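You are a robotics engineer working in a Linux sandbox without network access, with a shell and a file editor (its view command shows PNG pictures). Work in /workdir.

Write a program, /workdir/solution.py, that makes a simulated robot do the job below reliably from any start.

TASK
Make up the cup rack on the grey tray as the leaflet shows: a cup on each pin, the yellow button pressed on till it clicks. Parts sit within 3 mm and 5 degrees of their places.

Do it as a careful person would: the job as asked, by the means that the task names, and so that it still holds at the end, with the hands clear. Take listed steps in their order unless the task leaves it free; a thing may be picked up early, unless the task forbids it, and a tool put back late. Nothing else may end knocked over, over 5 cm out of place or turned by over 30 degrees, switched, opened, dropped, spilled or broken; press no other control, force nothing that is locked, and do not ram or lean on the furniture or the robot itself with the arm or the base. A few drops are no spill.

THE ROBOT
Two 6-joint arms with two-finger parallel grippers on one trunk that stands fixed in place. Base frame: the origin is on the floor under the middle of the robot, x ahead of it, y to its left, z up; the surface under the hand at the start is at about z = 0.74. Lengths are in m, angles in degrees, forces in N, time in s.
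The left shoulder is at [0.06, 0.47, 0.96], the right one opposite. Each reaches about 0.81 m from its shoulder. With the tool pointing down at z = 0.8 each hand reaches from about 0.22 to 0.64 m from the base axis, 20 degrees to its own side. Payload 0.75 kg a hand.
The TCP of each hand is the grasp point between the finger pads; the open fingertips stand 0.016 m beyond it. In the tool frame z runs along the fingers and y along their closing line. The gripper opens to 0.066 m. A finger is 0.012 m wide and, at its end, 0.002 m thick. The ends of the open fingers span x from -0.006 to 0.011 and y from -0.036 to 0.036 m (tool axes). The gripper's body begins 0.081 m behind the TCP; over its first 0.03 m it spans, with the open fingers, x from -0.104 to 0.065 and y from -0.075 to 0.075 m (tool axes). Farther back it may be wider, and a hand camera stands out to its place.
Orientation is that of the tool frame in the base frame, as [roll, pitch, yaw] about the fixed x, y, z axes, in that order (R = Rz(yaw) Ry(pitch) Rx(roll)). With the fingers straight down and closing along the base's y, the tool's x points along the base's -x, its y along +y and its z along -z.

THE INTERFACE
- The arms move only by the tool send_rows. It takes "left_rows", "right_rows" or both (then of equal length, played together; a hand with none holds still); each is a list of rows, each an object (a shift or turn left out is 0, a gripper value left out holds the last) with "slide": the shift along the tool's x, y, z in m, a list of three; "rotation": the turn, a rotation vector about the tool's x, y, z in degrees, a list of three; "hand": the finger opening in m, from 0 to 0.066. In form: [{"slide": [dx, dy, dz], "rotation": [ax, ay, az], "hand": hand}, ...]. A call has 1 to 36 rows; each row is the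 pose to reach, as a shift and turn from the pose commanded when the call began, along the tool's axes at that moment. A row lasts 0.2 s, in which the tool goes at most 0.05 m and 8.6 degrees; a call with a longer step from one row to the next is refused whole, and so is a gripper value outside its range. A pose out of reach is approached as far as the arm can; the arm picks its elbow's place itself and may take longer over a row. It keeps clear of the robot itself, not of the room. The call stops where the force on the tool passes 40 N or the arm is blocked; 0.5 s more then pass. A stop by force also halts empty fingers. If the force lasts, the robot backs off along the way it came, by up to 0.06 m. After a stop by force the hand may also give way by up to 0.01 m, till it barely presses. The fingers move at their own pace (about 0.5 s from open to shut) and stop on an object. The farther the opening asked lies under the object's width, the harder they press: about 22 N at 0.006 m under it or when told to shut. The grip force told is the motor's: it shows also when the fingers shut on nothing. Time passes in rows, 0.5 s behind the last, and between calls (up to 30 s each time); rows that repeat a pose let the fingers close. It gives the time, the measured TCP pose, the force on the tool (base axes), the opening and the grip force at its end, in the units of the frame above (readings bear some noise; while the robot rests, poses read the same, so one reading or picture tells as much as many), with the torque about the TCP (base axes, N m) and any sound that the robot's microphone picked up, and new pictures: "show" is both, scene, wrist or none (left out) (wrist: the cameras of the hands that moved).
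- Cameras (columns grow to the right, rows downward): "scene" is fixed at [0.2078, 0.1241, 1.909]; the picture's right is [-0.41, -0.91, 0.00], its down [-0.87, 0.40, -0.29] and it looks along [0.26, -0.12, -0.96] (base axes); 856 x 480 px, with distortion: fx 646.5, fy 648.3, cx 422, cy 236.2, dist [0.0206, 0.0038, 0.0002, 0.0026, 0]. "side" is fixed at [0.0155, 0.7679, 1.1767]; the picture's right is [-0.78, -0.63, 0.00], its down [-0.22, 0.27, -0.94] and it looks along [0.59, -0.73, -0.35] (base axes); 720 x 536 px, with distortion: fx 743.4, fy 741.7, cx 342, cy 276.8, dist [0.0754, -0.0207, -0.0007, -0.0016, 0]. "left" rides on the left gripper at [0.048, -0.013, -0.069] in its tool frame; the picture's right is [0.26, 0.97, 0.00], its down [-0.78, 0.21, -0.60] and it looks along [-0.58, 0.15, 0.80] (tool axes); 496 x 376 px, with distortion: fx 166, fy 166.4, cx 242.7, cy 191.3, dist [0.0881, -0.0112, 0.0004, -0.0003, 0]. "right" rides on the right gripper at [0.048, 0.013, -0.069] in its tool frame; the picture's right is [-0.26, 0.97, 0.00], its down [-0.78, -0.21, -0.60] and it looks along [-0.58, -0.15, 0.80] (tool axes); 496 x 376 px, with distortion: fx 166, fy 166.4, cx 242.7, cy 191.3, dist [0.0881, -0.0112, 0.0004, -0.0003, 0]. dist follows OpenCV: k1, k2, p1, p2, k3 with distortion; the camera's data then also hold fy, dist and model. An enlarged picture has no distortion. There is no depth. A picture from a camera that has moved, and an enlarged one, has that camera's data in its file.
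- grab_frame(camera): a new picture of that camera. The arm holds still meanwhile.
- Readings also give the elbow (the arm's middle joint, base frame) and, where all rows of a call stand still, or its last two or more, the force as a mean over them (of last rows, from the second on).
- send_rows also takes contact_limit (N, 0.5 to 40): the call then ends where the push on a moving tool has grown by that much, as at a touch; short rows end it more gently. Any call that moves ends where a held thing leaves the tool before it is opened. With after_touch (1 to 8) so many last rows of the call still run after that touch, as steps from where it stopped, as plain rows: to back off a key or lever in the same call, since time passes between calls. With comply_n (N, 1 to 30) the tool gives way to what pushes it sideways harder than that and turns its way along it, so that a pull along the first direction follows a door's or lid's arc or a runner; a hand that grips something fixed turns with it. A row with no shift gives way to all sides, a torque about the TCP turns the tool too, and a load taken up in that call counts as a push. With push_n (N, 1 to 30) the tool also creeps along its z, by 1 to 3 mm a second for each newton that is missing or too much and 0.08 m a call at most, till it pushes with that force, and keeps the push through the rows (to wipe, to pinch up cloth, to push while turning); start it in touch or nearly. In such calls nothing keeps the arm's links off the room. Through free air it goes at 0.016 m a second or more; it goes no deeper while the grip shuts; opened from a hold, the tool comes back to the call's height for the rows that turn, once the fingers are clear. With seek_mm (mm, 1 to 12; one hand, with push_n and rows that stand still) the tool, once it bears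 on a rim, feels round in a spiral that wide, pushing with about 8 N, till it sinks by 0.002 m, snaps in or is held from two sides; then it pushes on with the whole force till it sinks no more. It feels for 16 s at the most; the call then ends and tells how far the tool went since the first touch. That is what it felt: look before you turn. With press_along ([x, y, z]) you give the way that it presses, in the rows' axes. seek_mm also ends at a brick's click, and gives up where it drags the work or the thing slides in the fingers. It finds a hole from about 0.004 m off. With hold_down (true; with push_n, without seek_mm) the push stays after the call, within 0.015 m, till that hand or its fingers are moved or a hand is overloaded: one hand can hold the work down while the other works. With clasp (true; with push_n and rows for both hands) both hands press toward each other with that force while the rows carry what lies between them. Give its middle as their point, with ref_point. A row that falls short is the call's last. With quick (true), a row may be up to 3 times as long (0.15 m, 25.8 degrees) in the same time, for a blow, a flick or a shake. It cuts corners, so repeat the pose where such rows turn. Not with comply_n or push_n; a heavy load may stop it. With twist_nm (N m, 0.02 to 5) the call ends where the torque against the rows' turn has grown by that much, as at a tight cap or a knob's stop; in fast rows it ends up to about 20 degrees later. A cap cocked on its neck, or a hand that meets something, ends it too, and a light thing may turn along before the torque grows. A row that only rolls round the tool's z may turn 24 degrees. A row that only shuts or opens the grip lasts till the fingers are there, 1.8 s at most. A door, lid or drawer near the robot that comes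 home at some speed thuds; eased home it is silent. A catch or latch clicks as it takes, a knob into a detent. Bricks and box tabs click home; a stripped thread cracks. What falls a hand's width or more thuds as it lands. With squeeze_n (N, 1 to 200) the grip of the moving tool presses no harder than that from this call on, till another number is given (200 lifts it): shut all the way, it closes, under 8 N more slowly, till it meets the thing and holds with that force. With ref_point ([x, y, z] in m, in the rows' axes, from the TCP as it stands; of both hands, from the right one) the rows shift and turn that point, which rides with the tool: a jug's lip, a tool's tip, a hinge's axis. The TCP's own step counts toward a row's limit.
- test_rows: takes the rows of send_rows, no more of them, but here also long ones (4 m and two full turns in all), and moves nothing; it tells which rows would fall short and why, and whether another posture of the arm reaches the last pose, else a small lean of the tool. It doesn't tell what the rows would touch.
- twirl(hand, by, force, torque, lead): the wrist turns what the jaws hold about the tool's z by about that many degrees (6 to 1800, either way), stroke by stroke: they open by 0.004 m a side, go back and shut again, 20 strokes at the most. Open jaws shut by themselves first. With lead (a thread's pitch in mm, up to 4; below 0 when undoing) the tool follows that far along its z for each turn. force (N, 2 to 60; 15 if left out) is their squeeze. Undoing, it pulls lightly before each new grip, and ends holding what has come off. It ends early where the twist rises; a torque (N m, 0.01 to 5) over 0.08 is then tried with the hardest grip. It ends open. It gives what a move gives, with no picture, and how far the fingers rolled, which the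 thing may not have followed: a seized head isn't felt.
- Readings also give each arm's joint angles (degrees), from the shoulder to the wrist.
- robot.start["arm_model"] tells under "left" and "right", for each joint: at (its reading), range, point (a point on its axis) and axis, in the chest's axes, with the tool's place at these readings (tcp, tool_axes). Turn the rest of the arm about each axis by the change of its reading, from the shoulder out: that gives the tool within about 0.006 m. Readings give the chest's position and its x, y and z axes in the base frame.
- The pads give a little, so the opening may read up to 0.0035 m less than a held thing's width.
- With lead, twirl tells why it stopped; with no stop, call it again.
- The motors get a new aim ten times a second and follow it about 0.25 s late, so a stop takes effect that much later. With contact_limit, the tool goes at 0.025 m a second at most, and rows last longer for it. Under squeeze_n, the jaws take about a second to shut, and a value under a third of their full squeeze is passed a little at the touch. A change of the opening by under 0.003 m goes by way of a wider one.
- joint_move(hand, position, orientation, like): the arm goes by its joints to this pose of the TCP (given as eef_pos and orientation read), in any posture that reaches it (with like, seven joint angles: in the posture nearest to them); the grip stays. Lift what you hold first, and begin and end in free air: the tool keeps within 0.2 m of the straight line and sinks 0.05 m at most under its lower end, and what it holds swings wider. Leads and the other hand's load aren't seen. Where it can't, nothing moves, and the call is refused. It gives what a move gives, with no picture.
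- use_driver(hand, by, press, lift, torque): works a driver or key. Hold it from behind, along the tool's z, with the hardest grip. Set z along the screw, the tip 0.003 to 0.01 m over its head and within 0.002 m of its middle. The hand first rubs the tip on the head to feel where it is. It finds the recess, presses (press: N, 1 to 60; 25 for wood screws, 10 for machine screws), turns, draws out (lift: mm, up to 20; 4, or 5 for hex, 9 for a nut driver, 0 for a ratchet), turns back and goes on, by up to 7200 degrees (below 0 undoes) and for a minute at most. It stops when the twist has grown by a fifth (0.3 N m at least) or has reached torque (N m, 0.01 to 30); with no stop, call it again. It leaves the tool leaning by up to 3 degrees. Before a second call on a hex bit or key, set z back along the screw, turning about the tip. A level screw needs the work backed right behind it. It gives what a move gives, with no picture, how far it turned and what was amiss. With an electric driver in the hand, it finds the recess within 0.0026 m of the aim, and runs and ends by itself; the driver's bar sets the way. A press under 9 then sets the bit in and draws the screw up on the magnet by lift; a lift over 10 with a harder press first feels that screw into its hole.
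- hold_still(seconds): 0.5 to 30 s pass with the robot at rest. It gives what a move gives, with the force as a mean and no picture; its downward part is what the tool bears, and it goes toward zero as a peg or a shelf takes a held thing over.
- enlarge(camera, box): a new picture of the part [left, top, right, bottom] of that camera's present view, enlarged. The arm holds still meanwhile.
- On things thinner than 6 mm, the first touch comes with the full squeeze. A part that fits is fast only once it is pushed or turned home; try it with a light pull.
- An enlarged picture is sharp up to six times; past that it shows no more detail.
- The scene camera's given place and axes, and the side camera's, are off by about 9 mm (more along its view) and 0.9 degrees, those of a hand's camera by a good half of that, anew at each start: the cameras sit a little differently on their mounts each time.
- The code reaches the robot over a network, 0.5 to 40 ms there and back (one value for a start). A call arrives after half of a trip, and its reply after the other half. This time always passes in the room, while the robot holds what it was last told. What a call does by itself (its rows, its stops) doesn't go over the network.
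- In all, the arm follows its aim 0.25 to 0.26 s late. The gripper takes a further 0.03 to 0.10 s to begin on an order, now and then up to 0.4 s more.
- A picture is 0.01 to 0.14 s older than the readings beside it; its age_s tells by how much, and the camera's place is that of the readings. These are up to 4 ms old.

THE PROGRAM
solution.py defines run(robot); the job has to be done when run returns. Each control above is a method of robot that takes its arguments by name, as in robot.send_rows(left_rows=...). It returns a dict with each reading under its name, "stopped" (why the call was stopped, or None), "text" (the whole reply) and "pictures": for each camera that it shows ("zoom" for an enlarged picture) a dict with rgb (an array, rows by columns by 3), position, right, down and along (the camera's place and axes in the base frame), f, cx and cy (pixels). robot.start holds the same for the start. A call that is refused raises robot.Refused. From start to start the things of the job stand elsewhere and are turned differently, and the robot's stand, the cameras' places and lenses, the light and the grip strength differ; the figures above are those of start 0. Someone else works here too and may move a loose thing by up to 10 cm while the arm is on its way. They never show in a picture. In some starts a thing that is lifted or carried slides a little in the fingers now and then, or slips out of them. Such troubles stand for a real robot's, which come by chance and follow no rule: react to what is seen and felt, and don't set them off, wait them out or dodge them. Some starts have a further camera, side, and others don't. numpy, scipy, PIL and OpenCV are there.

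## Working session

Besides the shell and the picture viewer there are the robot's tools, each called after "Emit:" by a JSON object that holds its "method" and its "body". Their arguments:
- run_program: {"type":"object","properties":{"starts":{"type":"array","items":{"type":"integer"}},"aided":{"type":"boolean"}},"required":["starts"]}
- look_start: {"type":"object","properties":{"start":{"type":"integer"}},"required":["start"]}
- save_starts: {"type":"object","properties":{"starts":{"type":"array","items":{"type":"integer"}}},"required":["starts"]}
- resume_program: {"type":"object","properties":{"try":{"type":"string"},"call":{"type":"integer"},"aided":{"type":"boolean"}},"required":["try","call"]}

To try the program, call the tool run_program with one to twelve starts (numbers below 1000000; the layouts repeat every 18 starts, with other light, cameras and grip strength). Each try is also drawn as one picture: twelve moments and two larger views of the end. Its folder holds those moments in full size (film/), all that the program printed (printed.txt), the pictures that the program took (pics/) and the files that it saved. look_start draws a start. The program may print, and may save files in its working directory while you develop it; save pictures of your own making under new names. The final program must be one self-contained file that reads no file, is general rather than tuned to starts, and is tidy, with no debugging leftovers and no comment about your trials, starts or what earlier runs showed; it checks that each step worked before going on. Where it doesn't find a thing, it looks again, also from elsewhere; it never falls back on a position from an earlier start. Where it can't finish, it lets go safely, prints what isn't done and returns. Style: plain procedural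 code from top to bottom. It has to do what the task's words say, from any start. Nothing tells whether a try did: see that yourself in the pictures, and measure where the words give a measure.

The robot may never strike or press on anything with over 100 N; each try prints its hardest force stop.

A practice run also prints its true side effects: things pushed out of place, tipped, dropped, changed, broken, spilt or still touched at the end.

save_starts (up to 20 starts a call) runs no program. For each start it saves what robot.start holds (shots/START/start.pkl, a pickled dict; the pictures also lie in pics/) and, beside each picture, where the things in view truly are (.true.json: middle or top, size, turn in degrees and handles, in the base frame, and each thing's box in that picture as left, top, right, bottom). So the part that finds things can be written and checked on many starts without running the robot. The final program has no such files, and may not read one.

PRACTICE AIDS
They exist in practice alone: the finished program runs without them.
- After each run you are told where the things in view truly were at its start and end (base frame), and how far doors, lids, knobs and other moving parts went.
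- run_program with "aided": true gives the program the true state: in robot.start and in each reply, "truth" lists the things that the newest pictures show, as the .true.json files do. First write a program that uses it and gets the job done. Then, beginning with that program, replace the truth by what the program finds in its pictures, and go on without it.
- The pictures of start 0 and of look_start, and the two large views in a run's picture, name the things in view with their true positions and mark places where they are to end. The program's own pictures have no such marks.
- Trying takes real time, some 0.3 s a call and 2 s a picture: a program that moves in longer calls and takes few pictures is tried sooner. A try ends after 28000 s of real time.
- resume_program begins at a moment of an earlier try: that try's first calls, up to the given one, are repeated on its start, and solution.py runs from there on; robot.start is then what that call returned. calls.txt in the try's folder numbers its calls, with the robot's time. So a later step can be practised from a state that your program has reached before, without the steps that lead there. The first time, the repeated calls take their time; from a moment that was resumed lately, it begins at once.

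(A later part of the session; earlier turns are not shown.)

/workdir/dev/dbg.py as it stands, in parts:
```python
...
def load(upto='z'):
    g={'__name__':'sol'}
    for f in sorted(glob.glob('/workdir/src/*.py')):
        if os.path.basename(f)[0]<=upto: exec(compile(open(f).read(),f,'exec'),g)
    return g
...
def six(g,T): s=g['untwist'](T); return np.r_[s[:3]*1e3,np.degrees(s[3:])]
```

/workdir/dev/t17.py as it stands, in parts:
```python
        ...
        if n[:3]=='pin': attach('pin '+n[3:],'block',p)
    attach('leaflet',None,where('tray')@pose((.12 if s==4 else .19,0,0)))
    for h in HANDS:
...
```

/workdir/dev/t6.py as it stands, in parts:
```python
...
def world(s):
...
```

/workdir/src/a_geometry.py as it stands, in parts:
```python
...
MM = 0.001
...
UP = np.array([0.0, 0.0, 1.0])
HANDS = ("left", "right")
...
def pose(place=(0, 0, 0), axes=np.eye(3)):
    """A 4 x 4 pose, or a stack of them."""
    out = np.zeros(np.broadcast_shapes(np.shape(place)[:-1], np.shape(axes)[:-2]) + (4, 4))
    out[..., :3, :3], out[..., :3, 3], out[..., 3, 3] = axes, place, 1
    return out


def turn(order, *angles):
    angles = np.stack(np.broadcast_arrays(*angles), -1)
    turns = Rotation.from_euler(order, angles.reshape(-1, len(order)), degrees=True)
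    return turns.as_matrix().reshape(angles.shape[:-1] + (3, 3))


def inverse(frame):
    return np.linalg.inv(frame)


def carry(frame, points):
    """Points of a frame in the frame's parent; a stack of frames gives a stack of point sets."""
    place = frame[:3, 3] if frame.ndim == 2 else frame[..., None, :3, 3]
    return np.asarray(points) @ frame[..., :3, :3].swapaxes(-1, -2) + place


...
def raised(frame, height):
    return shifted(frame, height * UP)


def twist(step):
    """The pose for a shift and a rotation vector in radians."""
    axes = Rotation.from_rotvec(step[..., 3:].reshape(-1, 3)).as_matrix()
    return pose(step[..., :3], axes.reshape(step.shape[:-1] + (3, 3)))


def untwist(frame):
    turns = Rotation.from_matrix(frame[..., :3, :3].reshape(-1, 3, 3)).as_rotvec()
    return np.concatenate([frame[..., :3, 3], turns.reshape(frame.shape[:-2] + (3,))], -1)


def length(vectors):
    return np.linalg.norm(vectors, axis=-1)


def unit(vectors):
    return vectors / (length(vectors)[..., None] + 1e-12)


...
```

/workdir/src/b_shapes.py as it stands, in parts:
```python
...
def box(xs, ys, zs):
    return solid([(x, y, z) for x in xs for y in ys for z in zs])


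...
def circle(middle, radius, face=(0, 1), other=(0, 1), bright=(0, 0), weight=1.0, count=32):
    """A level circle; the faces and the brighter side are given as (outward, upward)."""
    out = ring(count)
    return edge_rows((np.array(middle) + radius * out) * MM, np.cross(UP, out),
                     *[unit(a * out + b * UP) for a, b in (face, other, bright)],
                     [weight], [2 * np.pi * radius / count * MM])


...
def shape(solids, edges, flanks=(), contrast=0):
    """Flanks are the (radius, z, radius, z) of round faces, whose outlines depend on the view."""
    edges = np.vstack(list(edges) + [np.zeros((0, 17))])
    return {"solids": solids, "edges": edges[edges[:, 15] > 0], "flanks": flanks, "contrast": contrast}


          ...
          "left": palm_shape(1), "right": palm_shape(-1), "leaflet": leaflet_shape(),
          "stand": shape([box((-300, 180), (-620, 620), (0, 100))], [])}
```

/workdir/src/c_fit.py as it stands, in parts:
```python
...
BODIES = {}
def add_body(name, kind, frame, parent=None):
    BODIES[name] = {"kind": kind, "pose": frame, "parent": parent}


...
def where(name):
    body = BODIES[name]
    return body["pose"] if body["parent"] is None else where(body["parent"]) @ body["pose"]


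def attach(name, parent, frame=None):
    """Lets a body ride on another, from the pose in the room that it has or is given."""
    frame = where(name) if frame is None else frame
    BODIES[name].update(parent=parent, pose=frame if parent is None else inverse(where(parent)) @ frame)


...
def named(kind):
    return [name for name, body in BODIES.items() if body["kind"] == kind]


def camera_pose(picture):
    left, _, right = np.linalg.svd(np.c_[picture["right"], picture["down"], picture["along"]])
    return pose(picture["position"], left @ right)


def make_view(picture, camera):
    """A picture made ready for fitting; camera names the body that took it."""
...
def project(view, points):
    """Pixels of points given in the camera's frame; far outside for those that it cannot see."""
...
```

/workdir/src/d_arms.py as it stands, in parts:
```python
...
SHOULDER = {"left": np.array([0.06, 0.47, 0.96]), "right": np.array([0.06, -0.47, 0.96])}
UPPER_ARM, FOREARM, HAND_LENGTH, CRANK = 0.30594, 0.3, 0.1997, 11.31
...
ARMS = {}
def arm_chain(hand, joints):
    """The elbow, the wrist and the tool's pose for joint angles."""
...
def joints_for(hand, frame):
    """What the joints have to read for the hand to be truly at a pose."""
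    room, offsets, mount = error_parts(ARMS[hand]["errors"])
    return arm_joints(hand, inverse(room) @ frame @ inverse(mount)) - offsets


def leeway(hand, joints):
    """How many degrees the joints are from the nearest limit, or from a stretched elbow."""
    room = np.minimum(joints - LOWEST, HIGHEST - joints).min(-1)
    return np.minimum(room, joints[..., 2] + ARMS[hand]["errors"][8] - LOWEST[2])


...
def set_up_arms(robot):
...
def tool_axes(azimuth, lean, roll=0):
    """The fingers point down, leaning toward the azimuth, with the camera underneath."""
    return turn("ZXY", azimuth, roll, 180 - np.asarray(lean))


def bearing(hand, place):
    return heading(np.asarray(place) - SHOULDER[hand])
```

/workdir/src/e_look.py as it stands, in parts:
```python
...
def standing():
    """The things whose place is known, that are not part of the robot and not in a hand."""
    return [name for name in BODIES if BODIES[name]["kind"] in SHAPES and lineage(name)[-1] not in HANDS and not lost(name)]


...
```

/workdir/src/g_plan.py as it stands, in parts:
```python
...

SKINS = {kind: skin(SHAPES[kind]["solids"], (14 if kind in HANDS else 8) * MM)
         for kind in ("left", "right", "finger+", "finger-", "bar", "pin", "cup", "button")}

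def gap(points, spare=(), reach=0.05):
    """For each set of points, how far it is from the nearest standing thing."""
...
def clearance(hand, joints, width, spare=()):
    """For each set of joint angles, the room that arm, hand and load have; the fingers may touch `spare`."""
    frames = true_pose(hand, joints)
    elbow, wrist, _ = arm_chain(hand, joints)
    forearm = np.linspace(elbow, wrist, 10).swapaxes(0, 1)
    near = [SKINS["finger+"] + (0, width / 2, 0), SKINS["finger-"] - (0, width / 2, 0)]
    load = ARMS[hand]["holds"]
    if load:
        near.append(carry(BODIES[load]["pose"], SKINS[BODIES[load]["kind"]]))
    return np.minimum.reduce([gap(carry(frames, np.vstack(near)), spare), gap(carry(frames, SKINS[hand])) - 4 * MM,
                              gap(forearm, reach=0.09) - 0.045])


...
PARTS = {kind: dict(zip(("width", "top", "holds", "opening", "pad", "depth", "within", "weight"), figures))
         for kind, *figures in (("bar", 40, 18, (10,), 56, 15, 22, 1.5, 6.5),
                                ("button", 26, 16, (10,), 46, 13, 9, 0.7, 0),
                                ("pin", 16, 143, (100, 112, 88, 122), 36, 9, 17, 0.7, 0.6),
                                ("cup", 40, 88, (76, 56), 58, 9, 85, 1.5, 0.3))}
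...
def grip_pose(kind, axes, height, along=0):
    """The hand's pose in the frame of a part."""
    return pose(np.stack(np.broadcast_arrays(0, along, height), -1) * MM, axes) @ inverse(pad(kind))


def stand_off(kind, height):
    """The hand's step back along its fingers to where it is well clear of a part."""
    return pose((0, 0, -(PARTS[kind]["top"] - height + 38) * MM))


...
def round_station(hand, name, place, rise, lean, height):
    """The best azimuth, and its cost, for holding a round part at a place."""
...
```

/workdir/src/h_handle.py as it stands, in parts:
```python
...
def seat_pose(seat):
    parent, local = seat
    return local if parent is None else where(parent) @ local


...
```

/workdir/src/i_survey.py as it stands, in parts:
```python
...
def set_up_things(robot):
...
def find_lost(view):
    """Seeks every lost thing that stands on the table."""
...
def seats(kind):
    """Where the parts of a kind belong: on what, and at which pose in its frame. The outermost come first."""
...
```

```bash
cd /workdir/dev && python3 - <<'E'
from dbg import *
import types
g=load('z'); globals().update({k:v for k,v in g.items() if k!='__name__'})
import t6
for s in range(18):
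    t6.world(s); T={n:t6.where(n) for n in t6.standing()}
    st=pickle.load(open(f'/workdir/shots/{s}/start.pkl','rb')); BODIES.clear(); ARMS.clear(); R=types.SimpleNamespace(start=st); set_up_arms(R); set_up_things(R)
    v=make_view(st['pictures']['scene'],'scene camera'); find_lost(v)
    b=T['button'][:3,3]
    print(s,'button',b[:2],'dist',[round(length((b-SHOULDER[h])[:2]),3) for h in HANDS],'tray',T['tray'][:2,3],'leaflet rel',six(g,inverse(where('tray'))@where('leaflet'))[[0,1,5]].round())
E
```

```text
0 button [ 0.63 -0.2 ] dist [np.float64(0.881), np.float64(0.629)] tray [0.49 0.01] leaflet rel [228.  17.   1.]
1 button [ 0.33 -0.33] dist [np.float64(0.848), np.float64(0.305)] tray [ 0.49 -0.14] leaflet rel [231.  42.   3.]
2 button [0.39 0.15] dist [np.float64(0.461), np.float64(0.702)] tray [0.49 0.21] leaflet rel [ 219. -115.    3.]
3 button [ 0.44 -0.47] dist [np.float64(1.016), np.float64(0.382)] tray [ 0.49 -0.09] leaflet rel [238.  34.  -0.]
4 button [ 0.33 -0.3 ] dist [np.float64(0.817), np.float64(0.319)] tray [ 0.49 -0.04] leaflet rel [124.  33.  -3.]
5 button [ 0.38 -0.17] dist [np.float64(0.72), np.float64(0.439)] tray [0.49 0.01] leaflet rel [217. -25.   6.]
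6 button [ 0.44 -0.33] dist [np.float64(0.883), np.float64(0.405)] tray [ 0.54 -0.09] leaflet rel [207. 121.   4.]
7 button [ 0.34 -0.23] dist [np.float64(0.753), np.float64(0.375)] tray [ 0.49 -0.09] leaflet rel [193. -10.  -1.]
8 button [ 0.67 -0.17] dist [np.float64(0.889), np.float64(0.682)] tray [0.49 0.01] leaflet rel [232.  14.  -1.]
9 button [ 0.6  -0.39] dist [np.float64(1.015), np.float64(0.545)] tray [0.49 0.01] leaflet rel [213. -29.   2.]
10 button [ 0.39 -0.22] dist [np.float64(0.763), np.float64(0.416)] tray [ 0.49 -0.09] leaflet rel [216. -37.  -2.]
11 button [ 0.76 -0.39] dist [np.float64(1.108), np.float64(0.705)] tray [ 0.49 -0.09] leaflet rel [205. -45.   0.]
12 button [ 0.46 -0.38] dist [np.float64(0.941), np.float64(0.414)] tray [0.49 0.01] leaflet rel [229.  43.   2.]
13 button [ 0.39 -0.31] dist [np.float64(0.849), np.float64(0.364)] tray [ 0.49 -0.09] leaflet rel [231.  55.   1.]
14 button [ 0.62 -0.02] dist [np.float64(0.745), np.float64(0.723)] tray [0.49 0.11] leaflet rel [224. -80.   1.]
15 button [ 0.31 -0.21] dist [np.float64(0.722), np.float64(0.361)] tray [ 0.49 -0.09] leaflet rel [ 207. -104.    1.]
16 button [ 0.36 -0.27] dist [np.float64(0.797), np.float64(0.362)] tray [ 0.49 -0.14] leaflet rel [195.  25.  -7.]
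17 button [ 0.52 -0.28] dist [np.float64(0.88), np.float64(0.501)] tray [0.54 0.16] leaflet rel [236.  21.  -3.]
```

```bash
cd /workdir/dev && python3 - <<'E'
s=open('t17.py').read()
s=s.replace("attach('leaflet',None,where('tray')@pose((.12 if s==4 else .19,0,0)))","attach('leaflet',None,where('tray')@pose((LF[s][0]*MM,LF[s][1]*MM,0),turn('z',LF[s][2])))")
s=s.replace("import t6\n","import t6\nLF=[(228,17,1),(231,42,3),(219,-115,3),(238,34,0),(124,33,-3),(217,-25,6),(207,121,4),(193,-10,-1),(232,14,-1),(213,-29,2),(216,-37,-2),(205,-45,0),(229,43,2),(231,55,1),(224,-80,1),(207,-104,1),(195,25,-7),(236,21,-3)]\n")
open('t17.py','w').write(s)
E
(python3 t17.py 0 1 2 3 4 5 6 7 8 > o1.txt 2>&1 &) ; python3 t17.py 9 10 11 12 13 14 15 16 17 > o2.txt 2>&1; sleep 8; cat o1.txt o2.txt
```

```text
0 4s  b*R12:12 bL20:2 p*R20:5 pL20:0 pR20:0 pR33:1 pR20:0 pR20:0 cL20:0 c*L20:5 cR20:0 cL20:0 cL39:4 cL27:2
1 1s  bR5:2 pR20:0 pR20:0 pR20:0 pR20:0 pR20:0 cR20:0 cR33:2 c*L20:5 cR20:0 cL39:3 cL33:1
2 3s  bL5:3 pL20:0 pL33:1 pL39:3 pL39:4 pR33:1 cL20:0 cL20:1 cL12:1 cL12:1 cL20:1
3 2s  bR12:3 pR20:0 pR20:0 pR20:0 pR27:1 pR20:0 cR20:1 c*L20:5 cR20:0 cL45:5 cL20:0 cL33:1
4 3s  bR27:4 pR20:0 pR20:0 pR39:3 pR20:0 pR27:1 c*L20:5 cR20:0 c*L20:5 cR20:0 cL20:0 cL33:1 cL20:1
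5 2s  bR39:7 p*R20:5 pL20:0 pR20:0 pR33:1 pR20:0 pR20:0 cL20:0 c*L20:5 cR20:0 cL20:0 cL39:4 cL27:2
6 2s  bR20:3 pR20:0 pR20:0 pR20:0 pR39:3 pR27:1 cR20:0 cR20:0 c*L20:6 cR27:1 cL27:1 cL39:6
7 2s  bR20:3 pR20:0 pR20:0 pR20:0 pR27:1 pR20:0 cR20:0 c*L20:5 cR20:0 cL45:5 cL20:0 cL33:2
8 1s  bR39:7 p*R20:5 pL20:0 pR20:0 pR33:2 pR20:0 pR20:0 cL20:0 c*L20:5 cR20:0 cL20:1 cL39:4 STUCK cup[]
9 2s  bR39:7 p*R20:5 pL20:0 pR20:0 pR33:1 pR20:0 pR20:0 cL20:0 cR39:4 cL20:1 cL39:4 cL27:1
10 2s  bR20:2 pR20:0 pR20:0 pR20:0 pR27:1 pR20:0 cR20:0 c*L20:5 cR20:0 cL45:5 cL20:0 cL33:1
11 2s  bR39:9 pR20:0 pR20:0 pR20:0 pR27:1 pR20:0 cR27:1 cR39:6 cL45:6 cL20:0 cL33:2
12 3s  b*R20:8 bL12:2 p*R20:5 pL20:0 pR20:0 pR33:1 pR20:0 pR20:0 cL20:0 cR20:0 cL20:0 cL39:4 cL27:2
13 2s  bR20:3 pR20:0 pR20:0 pR20:0 pR27:1 pR20:0 c*L20:5 cR20:0 c*L20:5 cR20:0 cL45:6 cL20:0 cL33:2
14 1s  STUCK button[]
15 2s  bR12:3 pR20:0 pR20:0 pR20:0 pR27:1 pR20:0 cR20:0 c*L20:5 cR20:0 cL45:5 cL20:0 cL33:2
16 2s  bR5:2 pR20:0 pR20:0 pR20:0 pR20:0 pR20:0 cR20:0 cR20:1 c*L20:5 cR20:0 cL39:4 cL27:1
17 2s  b*R20:7 bL20:2 pL33:1 pL45:6 p*R33:6 pL27:1 pR45:6 pR33:1 cL20:0 cL20:1 cL20:0 cL27:1 cL33:2
```

```bash
cd /workdir/dev && cat > t18.py <<'E'
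import sys
src=open('t17.py').read().split("    attach('bar','tray'")[0]
exec(src)
def table(name):
    print(name,where(name)[:3,3],[round(length((where(name)[:3,3]-SHOULDER[h])[:2]),3) for h in HANDS])
    for h in HANDS:
        print(h,[(l,'%.1f'%round_station(h,name,where(name)[:3,3],.03,l,PARTS[BODIES[name]['kind']]['holds'][0])[0]) for l in (20,27,33,39,45,52,60)])
print({n:where(n)[:2,3] for n in standing() if n[:3]!='pin'})
if s==14:
    table('button'); attach('bar','tray',seat_pose(seats('bar')[0])); table('button')
    for h in HANDS: print(h,[(l,'%.1f'%round_station(h,'button',seat_pose(seats('button')[0])[:3,3],.03,l,10)[0]) for l in (20,27,33,39,45,52,60)])
else:
    n=max(named('cup'),key=lambda n:-abs(where(n)[1,3])+where(n)[0,3]); table(n); attach('bar','tray',seat_pose(seats('bar')[0])); table(n)
    for k,seat in enumerate(seats('pin')): attach('pin %d'%(k+1),'bar',seat_pose(seat))
    table(n)
E
python3 t18.py 14; python3 t18.py 8
```

```text
{'stand': array([0., 0.]), 'tray': array([0.49, 0.11]), 'leaflet': array([0.71, 0.03]), 'bar': array([0.64, 0.18]), 'block': array([ 0.51, -0.23]), 'button': array([ 0.62, -0.02]), 'cup 1': array([0.28, 0.25]), 'cup 2': array([0.36, 0.4 ]), 'cup 3': array([0.37, 0.3 ]), 'cup 4': array([0.51, 0.53]), 'cup 5': array([0.72, 0.35])}
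button [ 0.62 -0.02  0.74] [np.float64(0.745), np.float64(0.723)]
left [(20, 'inf'), (27, 'inf'), (33, 'inf'), (39, 'inf'), (45, 'inf'), (52, 'inf'), (60, 'inf')]
right [(20, 'inf'), (27, 'inf'), (33, 'inf'), (39, 'inf'), (45, 'inf'), (52, 'inf'), (60, 'inf')]
button [ 0.62 -0.02  0.74] [np.float64(0.745), np.float64(0.723)]
left [(20, 'inf'), (27, 'inf'), (33, 'inf'), (39, 'inf'), (45, 'inf'), (52, 'inf'), (60, 'inf')]
right [(20, 'inf'), (27, 'inf'), (33, 'inf'), (39, 'inf'), (45, 'inf'), (52, 'inf'), (60, 'inf')]
left [(20, '1.6'), (27, '2.2'), (33, '2.5'), (39, '2.8'), (45, '3.0'), (52, '3.7'), (60, '3.7')]
right [(20, 'inf'), (27, 'inf'), (33, 'inf'), (39, 'inf'), (45, 'inf'), (52, 'inf'), (60, 'inf')]
{'stand': array([0., 0.]), 'tray': array([0.49, 0.01]), 'leaflet': array([0.72, 0.02]), 'bar': array([0.64, 0.25]), 'block': array([ 0.45, -0.27]), 'button': array([ 0.67, -0.17]), 'cup 1': array([0.49, 0.38]), 'cup 2': array([0.43, 0.37]), 'cup 3': array([ 0.32, -0.03]), 'cup 4': array([0.63, 0.02]), 'cup 5': array([0.34, 0.29])}
cup 4 [0.63 0.02 0.74] [np.float64(0.727), np.float64(0.752)]
left [(20, 'inf'), (27, 'inf'), (33, 'inf'), (39, 'inf'), (45, '0.8'), (52, '1.4'), (60, '1.9')]
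right [(20, 'inf'), (27, 'inf'), (33, 'inf'), (39, 'inf'), (45, 'inf'), (52, '2.6'), (60, '4.3')]
cup 4 [0.63 0.02 0.74] [np.float64(0.727), np.float64(0.752)]
left [(20, 'inf'), (27, 'inf'), (33, 'inf'), (39, 'inf'), (45, '0.8'), (52, '1.4'), (60, '1.9')]
right [(20, 'inf'), (27, 'inf'), (33, 'inf'), (39, 'inf'), (45, 'inf'), (52, '2.6'), (60, '4.3')]
cup 4 [0.63 0.02 0.74] [np.float64(0.727), np.float64(0.752)]
left [(20, 'inf'), (27, 'inf'), (33, 'inf'), (39, 'inf'), (45, '3.0'), (52, 'inf'), (60, '5.1')]
right [(20, 'inf'), (27, 'inf'), (33, 'inf'), (39, 'inf'), (45, 'inf'), (52, 'inf'), (60, 'inf')]
```

```bash
cd /workdir/dev && python3 - <<'E'
import cv2,numpy as np,glob
I=[]
for s in range(18):
    f=glob.glob(f'/workdir/shots/{s}/pics/*side.png')
    if f: im=cv2.imread(f[0]); im=cv2.resize(im,(600,int(600*im.shape[0]/im.shape[1]))); im=np.clip(im*1.6,0,255).astype('u1'); cv2.putText(im,str(s),(5,25),0,1,(0,0,255),2); I.append(im)
print(len(I)); I=I[:9]
H=max(i.shape[0] for i in I); I=[cv2.copyMakeBorder(i,0,H-len(i),0,0,0) for i in I]
I+= [I[0]*0]*(9-len(I))
cv2.imwrite('a.png',np.vstack([np.hstack(I[k:k+3]) for k in range(0,9,3)]))
E
```

```text
18
```

View /workdir/dev/a.png

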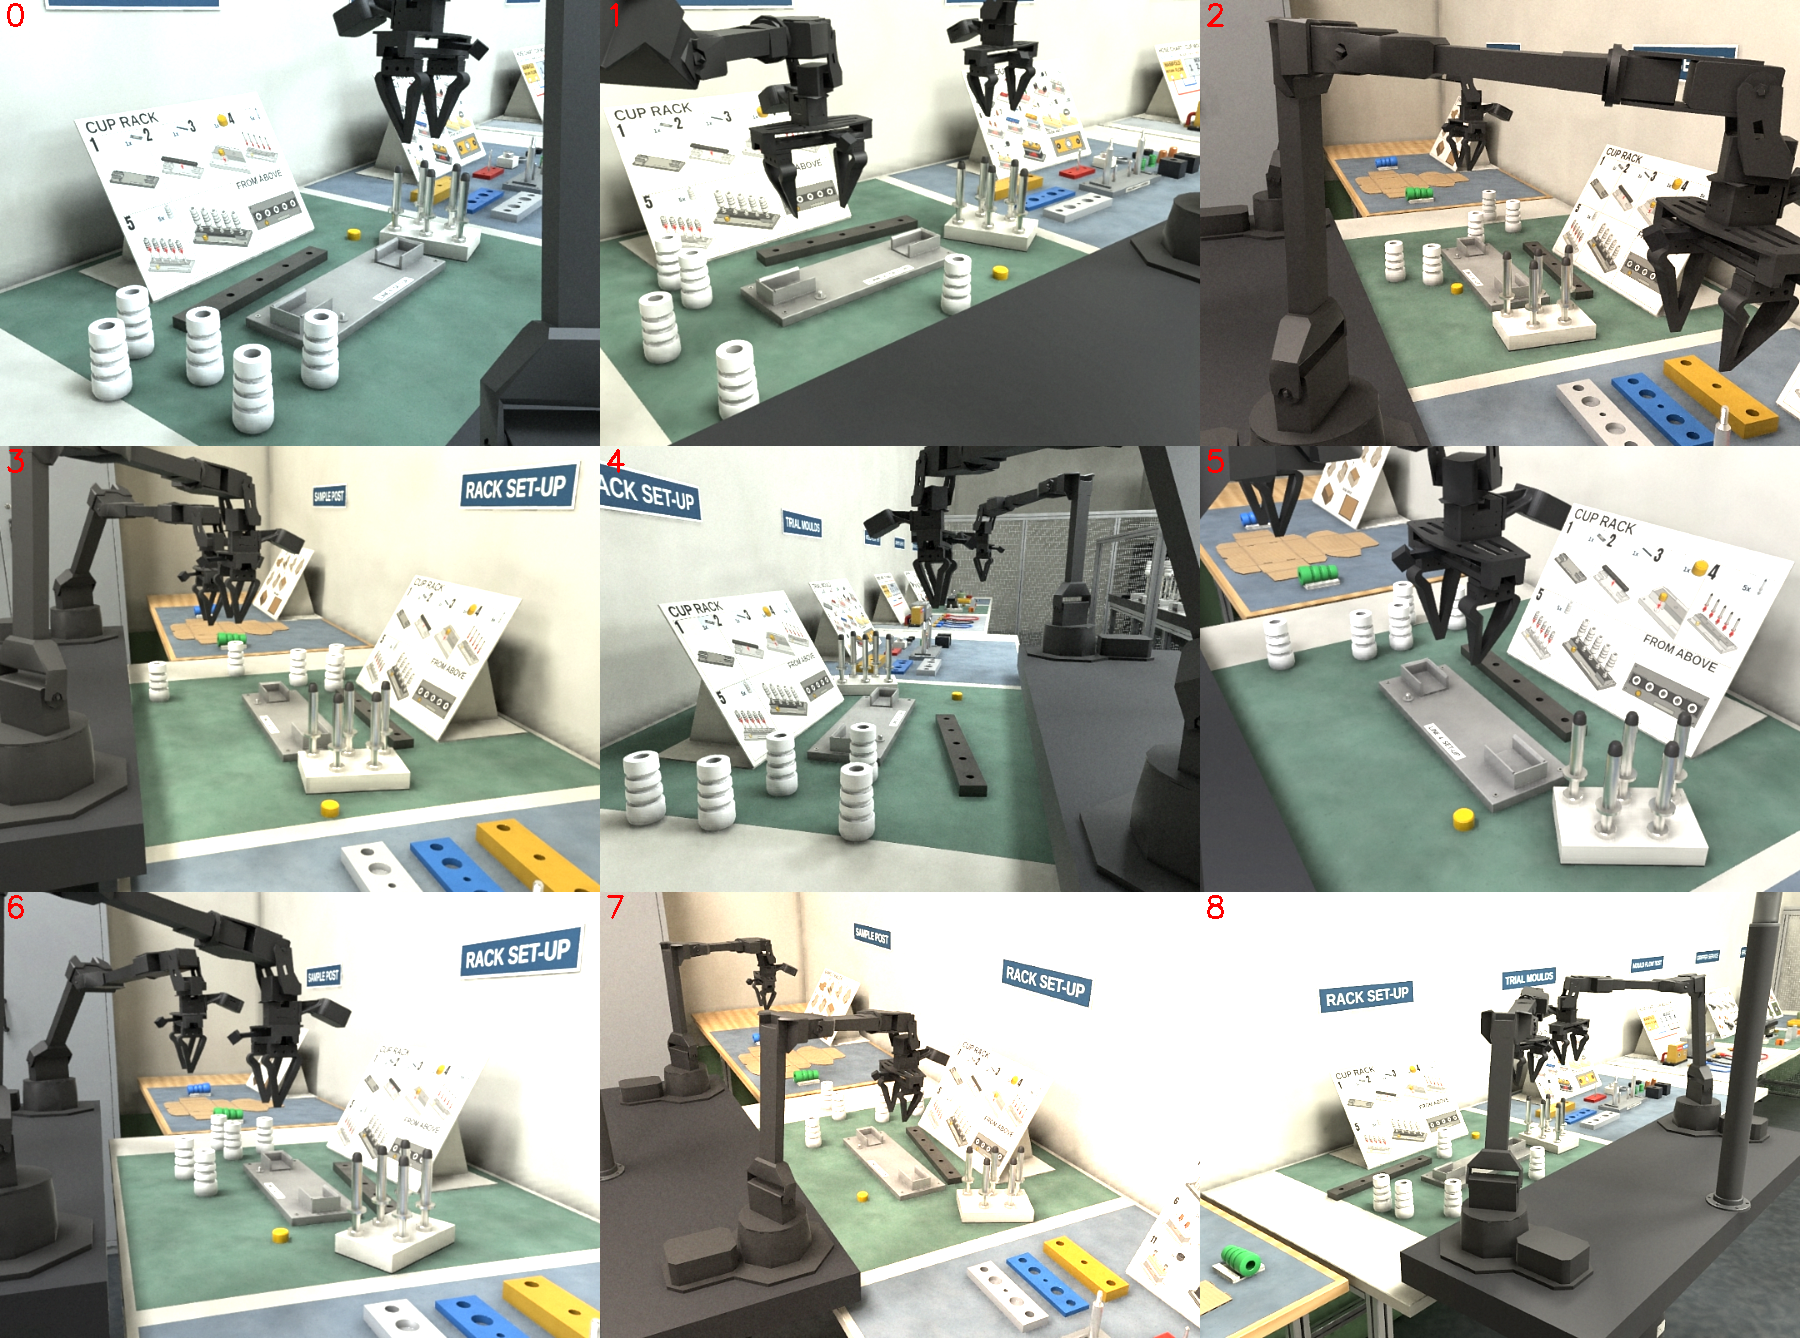

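```bash
cd /workdir/dev && python3 - <<'E'
from dbg import *
import types
g=load('z'); globals().update({k:v for k,v in g.items() if k!='__name__'})
I=[]
for s,cam,h in((2,'side','right'),(4,'scene','left')):
    st=pickle.load(open(f'/workdir/shots/{s}/start.pkl','rb')); BODIES.clear(); ARMS.clear(); set_up_arms(types.SimpleNamespace(start=st))
    p=st['pictures'][cam]; add_body('c',None,camera_pose(p)); v=make_view(p,'c'); k=2.2
    im=cv2.resize(np.clip(p['rgb'][:,:,::-1]*2.5,0,255).astype('u1'),None,fx=k,fy=k,interpolation=cv2.INTER_CUBIC)
    e,w,t=arm_chain(h,ARMS[h]['joints']); d=unit(w-e); y=unit(np.cross(UP,d)); z=np.cross(d,y); n=z if cam=='side' else y
    for off,col in((0,(0,0,255)),(.025,(0,255,0)),(-.025,(0,255,0)),(.045,(255,0,0)),(-.045,(255,0,0))):
        px=project(v,carry(inverse(where('c')),np.linspace(e,w,7)+off*n))*k
        for q in px: cv2.circle(im,tuple(q.round().astype(int)),3,col,-1)
    I.append(im[:800,:1600])
cv2.imwrite('a.png',np.vstack([cv2.copyMakeBorder(i,0,0,0,1600-i.shape[1],0) for i in I]))
E
```

```text
(no output)
```

View /workdir/dev/a.png

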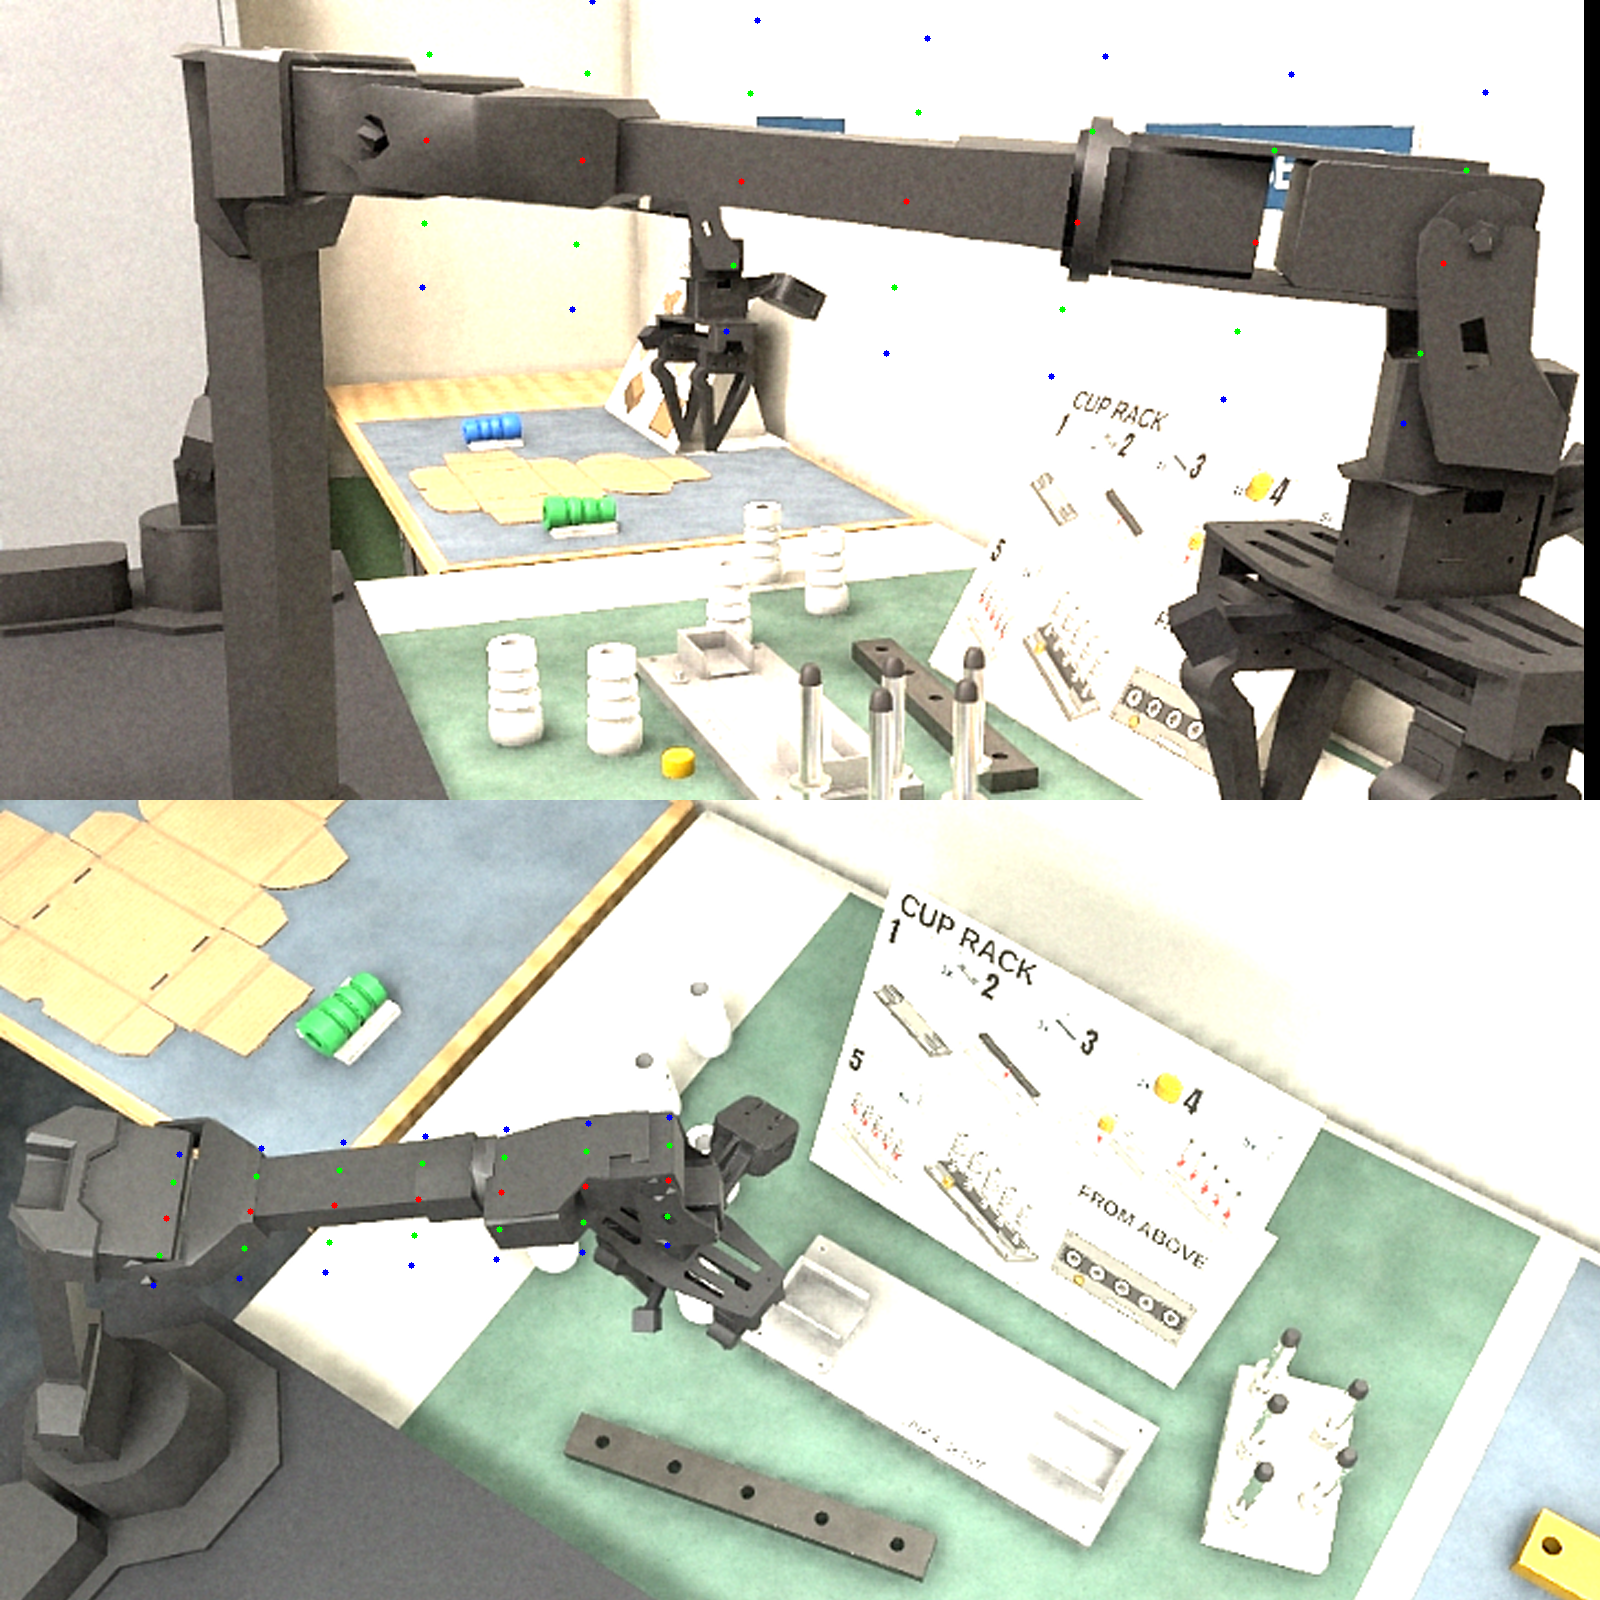

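```bash
cd /workdir && python3 - <<'E'
p='/workdir/src/b_shapes.py'; s=open(p).read()
s=s.replace('''          "stand": shape(''','''          "forearm": shape([box((-21, 21), (-52, 30), (-105, 18)), box((-20, 20), (-24, 24), (-260, -105))], []),
          "stand": shape(''')
open(p,'w').write(s)
p='/workdir/src/g_plan.py'; s=open(p).read()
s=s.replace('''(14 if kind in HANDS else 8) * MM)
         for kind in ("left", "right", "finger+",''','''(8 if kind[:3] in "fin bar pin cup but" else 14) * MM)
         for kind in ("left", "right", "forearm", "finger+",''')
s=s.replace('''(8 if kind[:3] in "fin bar pin cup but" else 14)''','''(14 if kind in (*HANDS, "forearm") else 8)''')
s=s.replace('''    elbow, wrist, _ = arm_chain(hand, joints)
    forearm = np.linspace(elbow, wrist, 10).swapaxes(0, 1)
''','''    forearms = frames @ pose(-HAND_LENGTH * UP, turn("ZY", -joints[..., 5], -joints[..., 4]))
''')
s=s.replace('''gap(forearm, reach=0.09) - 0.045])''','''gap(carry(forearms, SKINS["forearm"])) - 6 * MM])''')
open(p,'w').write(s)
p='/workdir/dev/t18.py'; s=open(p).read()
s=s.replace("(20,27,33,39,45,52,60)","(33,36,39,42,45,48,52,56,60)")
open(p,'w').write(s)
E
cd dev; python3 t18.py 14; python3 t18.py 8
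```

```text
{'stand': array([0., 0.]), 'tray': array([0.49, 0.11]), 'leaflet': array([0.71, 0.03]), 'bar': array([0.64, 0.18]), 'block': array([ 0.51, -0.23]), 'button': array([ 0.62, -0.02]), 'cup 1': array([0.28, 0.25]), 'cup 2': array([0.36, 0.4 ]), 'cup 3': array([0.37, 0.3 ]), 'cup 4': array([0.51, 0.53]), 'cup 5': array([0.72, 0.35])}
button [ 0.62 -0.02  0.74] [np.float64(0.745), np.float64(0.723)]
left [(33, 'inf'), (36, 'inf'), (39, 'inf'), (42, 'inf'), (45, 'inf'), (48, 'inf'), (52, 'inf'), (56, 'inf'), (60, 'inf')]
right [(33, 'inf'), (36, 'inf'), (39, 'inf'), (42, 'inf'), (45, 'inf'), (48, 'inf'), (52, 'inf'), (56, 'inf'), (60, 'inf')]
button [ 0.62 -0.02  0.74] [np.float64(0.745), np.float64(0.723)]
left [(33, 'inf'), (36, 'inf'), (39, 'inf'), (42, 'inf'), (45, 'inf'), (48, 'inf'), (52, 'inf'), (56, 'inf'), (60, 'inf')]
right [(33, 'inf'), (36, 'inf'), (39, 'inf'), (42, 'inf'), (45, 'inf'), (48, 'inf'), (52, 'inf'), (56, 'inf'), (60, 'inf')]
left [(33, '2.5'), (36, '2.7'), (39, '2.8'), (42, '2.9'), (45, '3.0'), (48, '3.3'), (52, '3.7'), (56, '3.7'), (60, '3.7')]
right [(33, 'inf'), (36, 'inf'), (39, 'inf'), (42, 'inf'), (45, 'inf'), (48, 'inf'), (52, 'inf'), (56, 'inf'), (60, 'inf')]
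{'stand': array([0., 0.]), 'tray': array([0.49, 0.01]), 'leaflet': array([0.72, 0.02]), 'bar': array([0.64, 0.25]), 'block': array([ 0.45, -0.27]), 'button': array([ 0.67, -0.17]), 'cup 1': array([0.49, 0.38]), 'cup 2': array([0.43, 0.37]), 'cup 3': array([ 0.32, -0.03]), 'cup 4': array([0.63, 0.02]), 'cup 5': array([0.34, 0.29])}
cup 4 [0.63 0.02 0.74] [np.float64(0.727), np.float64(0.752)]
left [(33, 'inf'), (36, 'inf'), (39, 'inf'), (42, '1.4'), (45, '0.8'), (48, '0.7'), (52, '1.4'), (56, '1.6'), (60, '1.9')]
right [(33, 'inf'), (36, 'inf'), (39, 'inf'), (42, 'inf'), (45, 'inf'), (48, 'inf'), (52, '2.6'), (56, '2.3'), (60, '4.3')]
cup 4 [0.63 0.02 0.74] [np.float64(0.727), np.float64(0.752)]
left [(33, 'inf'), (36, 'inf'), (39, 'inf'), (42, '1.4'), (45, '0.8'), (48, '0.7'), (52, '1.4'), (56, '1.6'), (60, '1.9')]
right [(33, 'inf'), (36, 'inf'), (39, 'inf'), (42, 'inf'), (45, 'inf'), (48, 'inf'), (52, '2.6'), (56, '2.3'), (60, '4.3')]
cup 4 [0.63 0.02 0.74] [np.float64(0.727), np.float64(0.752)]
left [(33, 'inf'), (36, 'inf'), (39, 'inf'), (42, '2.5'), (45, '3.0'), (48, '3.8'), (52, 'inf'), (56, 'inf'), (60, '5.1')]
right [(33, 'inf'), (36, 'inf'), (39, 'inf'), (42, 'inf'), (45, 'inf'), (48, 'inf'), (52, 'inf'), (56, 'inf'), (60, 'inf')]
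```

```bash
cd /workdir/dev && cat > t19.py <<'E'
import sys
src=open('t17.py').read().split("    attach('bar','tray'")[0]
exec(src)
attach('bar','tray',seat_pose(seats('bar')[0]))
b=where('button')[:3,3]; print([(n,where(n)[:3,3]) for n in named('pin')])
for h in HANDS:
  for roll in (0,-20,20):
    res=[]
    for l in range(33,58,2):
        for o in range(-40,41,5):
            F=pose(b)@grip_pose('button',tool_axes(bearing(h,b)+o,l)@turn('z',roll),10); j=joints_for(h,F); lw=leeway(h,j)
            if lw>0:
                fr=F[None]; fo=fr@pose(-HAND_LENGTH*UP,turn('ZY',-j[5],-j[4]))
                c=[gap(carry(fr,SKINS[h]))[0],gap(carry(fo,SKINS['forearm']))[0]]; res.append((min(c),l,o,lw,np.array(c)*1e3))
    for r in sorted(res,key=lambda r:-r[0])[:4]: print(h,roll,r[1:])
E
python3 t19.py 14
```

```text
[('pin 1', array([ 0.44, -0.23,  0.75])), ('pin 2', array([ 0.5 , -0.2 ,  0.75])), ('pin 3', array([ 0.55, -0.18,  0.75])), ('pin 4', array([ 0.5 , -0.27,  0.75])), ('pin 5', array([ 0.55, -0.24,  0.75]))]
right 0 (45, 0, np.float64(0.3508565463658755), array([ 7.2 , 13.54], dtype=float32))
right 0 (47, 0, np.float64(1.1816193510094877), array([ 6.72, 11.47], dtype=float32))
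right 0 (49, 0, np.float64(1.8192611584851193), array([3.38, 8.  ], dtype=float32))
right 0 (45, 5, np.float64(0.136041854743155), array([10.95,  3.02], dtype=float32))
right -20 (45, -5, np.float64(0.12200447717724217), array([ 4.14, 27.64], dtype=float32))
right -20 (45, 0, np.float64(0.3753920219372304), array([ 4.14, 14.41], dtype=float32))
right -20 (45, 5, np.float64(0.19960809656294032), array([4.14, 3.89], dtype=float32))
right -20 (47, -5, np.float64(0.9582618573664092), array([ 1.28, 26.6 ], dtype=float32))
right 20 (45, 5, np.float64(0.12200447717724217), array([4.21, 2.12], dtype=float32))
right 20 (47, 5, np.float64(0.9582618573664092), array([3.54, 1.57], dtype=float32))
right 20 (45, 0, np.float64(0.3753920219372304), array([ 1.4 , 12.53], dtype=float32))
right 20 (47, 0, np.float64(1.2004162010836552), array([ 0.67, 10.56], dtype=float32))
```

```bash
cd /workdir/dev && cat > t19.py <<'E'
import sys
src=open('t17.py').read().split("    attach('bar','tray'")[0]
exec(src)
attach('bar','tray',seat_pose(seats('bar')[0]))
b=where('button')[:3,3]; h='right'
for l in (44,45,46,47,48):
    for o in (-4,-2,0,2,4,6):
        F=pose(b)@grip_pose('button',tool_axes(bearing(h,b)+o,l),10); B=stand_off('button',10)
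        W=np.array([F,F@twist(untwist(B)/2),F@B,raised(F,.03)]); j=joints_for(h,W)
        fo=W@pose(-HAND_LENGTH*UP,turn('ZY',-j[:,5],-j[:,4]))
        print(l,o,leeway(h,j),gap(carry(W,SKINS[h]))*1e3,gap(carry(fo,SKINS['forearm']))*1e3,clearance(h,j,.046,['button'])*1e3)
E
python3 t19.py 14
```

```text
44 -4 [-0.29  5.93  6.67  3.33] [ 4.31  2.25 14.79 16.43] [24.78 30.34 38.3  38.86] [ 0.31 -1.75 10.79 12.43]
44 -2 [-0.18  6.02  6.22  3.43] [ 5.4   3.73 16.13 16.43] [19.99 24.15 32.19 33.39] [ 1.4  -0.27 12.13 12.43]
44 0 [-0.15  6.05  6.07  3.47] [ 7.48  6.42 17.95 16.43] [15.01 19.14 27.48 28.21] [ 3.48  2.42 13.95 12.43]
44 2 [-0.18  6.02  6.22  3.43] [ 9.25  8.74 21.54 16.43] [10.39 14.65 23.85 23.36] [ 4.39  4.74 17.54 12.43]
44 4 [-0.29  5.93  6.67  3.33] [11.15 12.43 22.81 16.43] [ 6.18 10.99 20.54 18.84] [ 0.18  4.99 14.54 12.43]
44 6 [-0.47  5.77  7.4   3.16] [12.83 16.05 26.81 16.43] [ 2.37  8.02 18.09 14.64] [-3.63  2.02 12.09  8.64]
45 -4 [0.21 6.31 4.71 3.86] [ 2.93  0.1  13.48 14.55] [23.9  28.87 37.77 37.47] [-1.07 -3.9   9.48 10.55]
45 -2 [0.32 6.41 4.22 3.96] [ 5.55  4.08 14.53 14.55] [18.5  23.1  31.7  31.77] [ 1.55  0.08 10.53 10.55]
45 0 [0.35 6.41 4.05 4.  ] [ 7.2   5.38 16.35 14.55] [13.54 18.13 27.49 26.42] [ 3.2   1.38 12.35 10.55]
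45 2 [0.32 6.41 4.22 3.96] [ 8.98  9.16 19.9  14.55] [ 8.99 14.71 22.22 21.45] [ 2.99  5.16 15.9  10.55]
45 4 [0.21 6.31 4.71 3.86] [10.89 12.87 23.44 14.55] [ 4.86 10.14 17.87 16.88] [-1.14  4.14 11.87 10.55]
45 6 [0.04 6.16 5.52 3.69] [10.95 16.5  26.21 15.08] [ 1.38  6.1  14.16 12.68] [-4.62  0.1   8.16  6.68]
46 -4 [0.66 5.07 2.8  4.33] [ 2.    0.36 12.2  12.66] [23.13 28.03 37.34 36.11] [-2.   -3.64  8.2   8.66]
46 -2 [0.76 4.59 2.24 4.43] [ 5.29  2.26 12.98 12.66] [17.51 22.17 31.87 30.16] [ 1.29 -1.74  8.98  8.66]
46 0 [0.79 4.42 2.04 4.46] [ 6.95  5.77 14.78 12.66] [12.34 18.14 24.48 24.62] [ 2.95  1.77 10.78  8.66]
46 2 [0.76 4.59 2.24 4.43] [ 8.74  9.57 18.45 12.66] [ 7.96 12.23 18.78 19.54] [ 1.96  5.57 12.78  8.66]
46 4 [0.66 5.07 2.8  4.33] [ 9.06 13.29 22.27 12.93] [ 4.47  7.27 13.93 15.15] [-1.53  1.27  7.93  8.93]
46 6 [0.49 5.86 3.69 4.17] [ 9.06 15.49 24.39 14.89] [ 1.65  3.4   9.95 11.29] [-4.35 -2.6   3.95  5.29]
47 -4 [1.05 3.19 0.92 4.75] [ 2.32  0.16 10.78 10.77] [22.5  27.31 37.07 34.81] [-1.68 -3.84  6.78  6.77]
47 -2 [1.15 2.64 0.28 4.85] [ 5.05  2.26 11.46 10.77] [16.53 22.21 29.72 28.56] [ 1.05 -1.74  7.46  6.77]
47 0 [1.18 2.46 0.06 4.88] [ 6.72  6.13 13.25 10.77] [11.47 15.59 22.01 22.88] [2.72 2.13 9.25 6.77]
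47 2 [1.15 2.64 0.28 4.85] [ 7.17  9.94 16.95 10.91] [ 7.21 10.05 16.3  17.76] [ 1.21  4.05 10.3   6.91]
47 4 [1.05 3.19 0.92 4.75] [ 7.17 13.33 20.56 12.76] [ 3.89  5.77 11.54 13.63] [-2.11 -0.23  5.54  7.63]
47 6 [0.88 4.06 1.93 4.59] [ 7.17 14.92 22.61 13.73] [1.15 2.86 7.4  9.84] [-4.85 -3.14  1.4   3.84]
48 -4 [ 1.39  1.35 -0.9   5.13] [ 2.61 -1.38  9.73  8.88] [21.97 27.05 37.42 33.59] [-1.39 -5.38  5.73  4.88]
48 -2 [ 1.49  0.73 -1.64  5.22] [4.85 2.58 9.99 8.88] [15.6  21.03 27.86 26.9 ] [ 0.85 -1.42  5.99  4.88]
48 0 [ 1.52  0.52 -1.9   5.25] [ 5.28  6.47 11.77  9.03] [10.17 13.79 20.03 20.83] [1.28 2.47 7.77 5.03]
48 2 [ 1.49  0.73 -1.64  5.22] [ 5.28 10.3  15.49 10.76] [ 5.49  8.64 12.31 16.48] [-0.51  2.64  6.31  6.76]
48 4 [ 1.39  1.35 -0.9   5.13] [ 5.28 12.39 18.89 11.78] [ 2.82  5.64  7.66 12.77] [-3.18 -0.36  1.66  6.77]
48 6 [1.23 2.32 0.25 4.97] [ 5.28 14.37 20.87 12.29] [ 1.    2.84  3.23 10.18] [-5.   -3.16 -2.77  4.18]
```

```bash
cd /workdir/dev && python3 - <<'E'
import pickle,glob,numpy as np
st=pickle.load(open('/workdir/shots/0/start.pkl','rb'))
for j in (st['arm_model']['left']['joints'] if 'joints' in st['arm_model']['left'] else st['arm_model']['left']): print(j)
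lo=[]
for f in glob.glob('/workdir/runs/*/end.pkl'):
    try: B,A,F=pickle.load(open(f,'rb'))
    except Exception as e: continue
    for r in F:
        if r[2][2]<30: lo.append((round(r[2][2],1),round(r[3][2],1),round(r[4][2],1),f.split('/')[3]))
print(sorted(lo)[:25])
E
```

```text
at
range
point
axis
slides
tcp
tool_axes
[(np.float64(27.8), np.float64(29.1), np.float64(25.6), '012_start17')]
```

```bash
cd /workdir/dev && python3 - <<'E'
import pickle,glob,numpy as np
st=pickle.load(open('/workdir/shots/0/start.pkl','rb'))
print(st['arm_model']['left']['range'],st['arm_model']['left']['at'])
E
grep -il "test_rows" /workdir/runs/*/solution.py; grep -h -i "reach\|short" /workdir/runs/00*/printed.txt | cut -c1-260 | head -30
```

```text
[[-175.0, 175.0], [-104.0, 70.0], [0.0, 0.0], [2.0, 178.0], [-175.0, 175.0], [-105.0, 126.0], [-175.0, 175.0]] [51.92, 16.87, 0.0, 70.27, 0.03, 94.1, 51.68]
```

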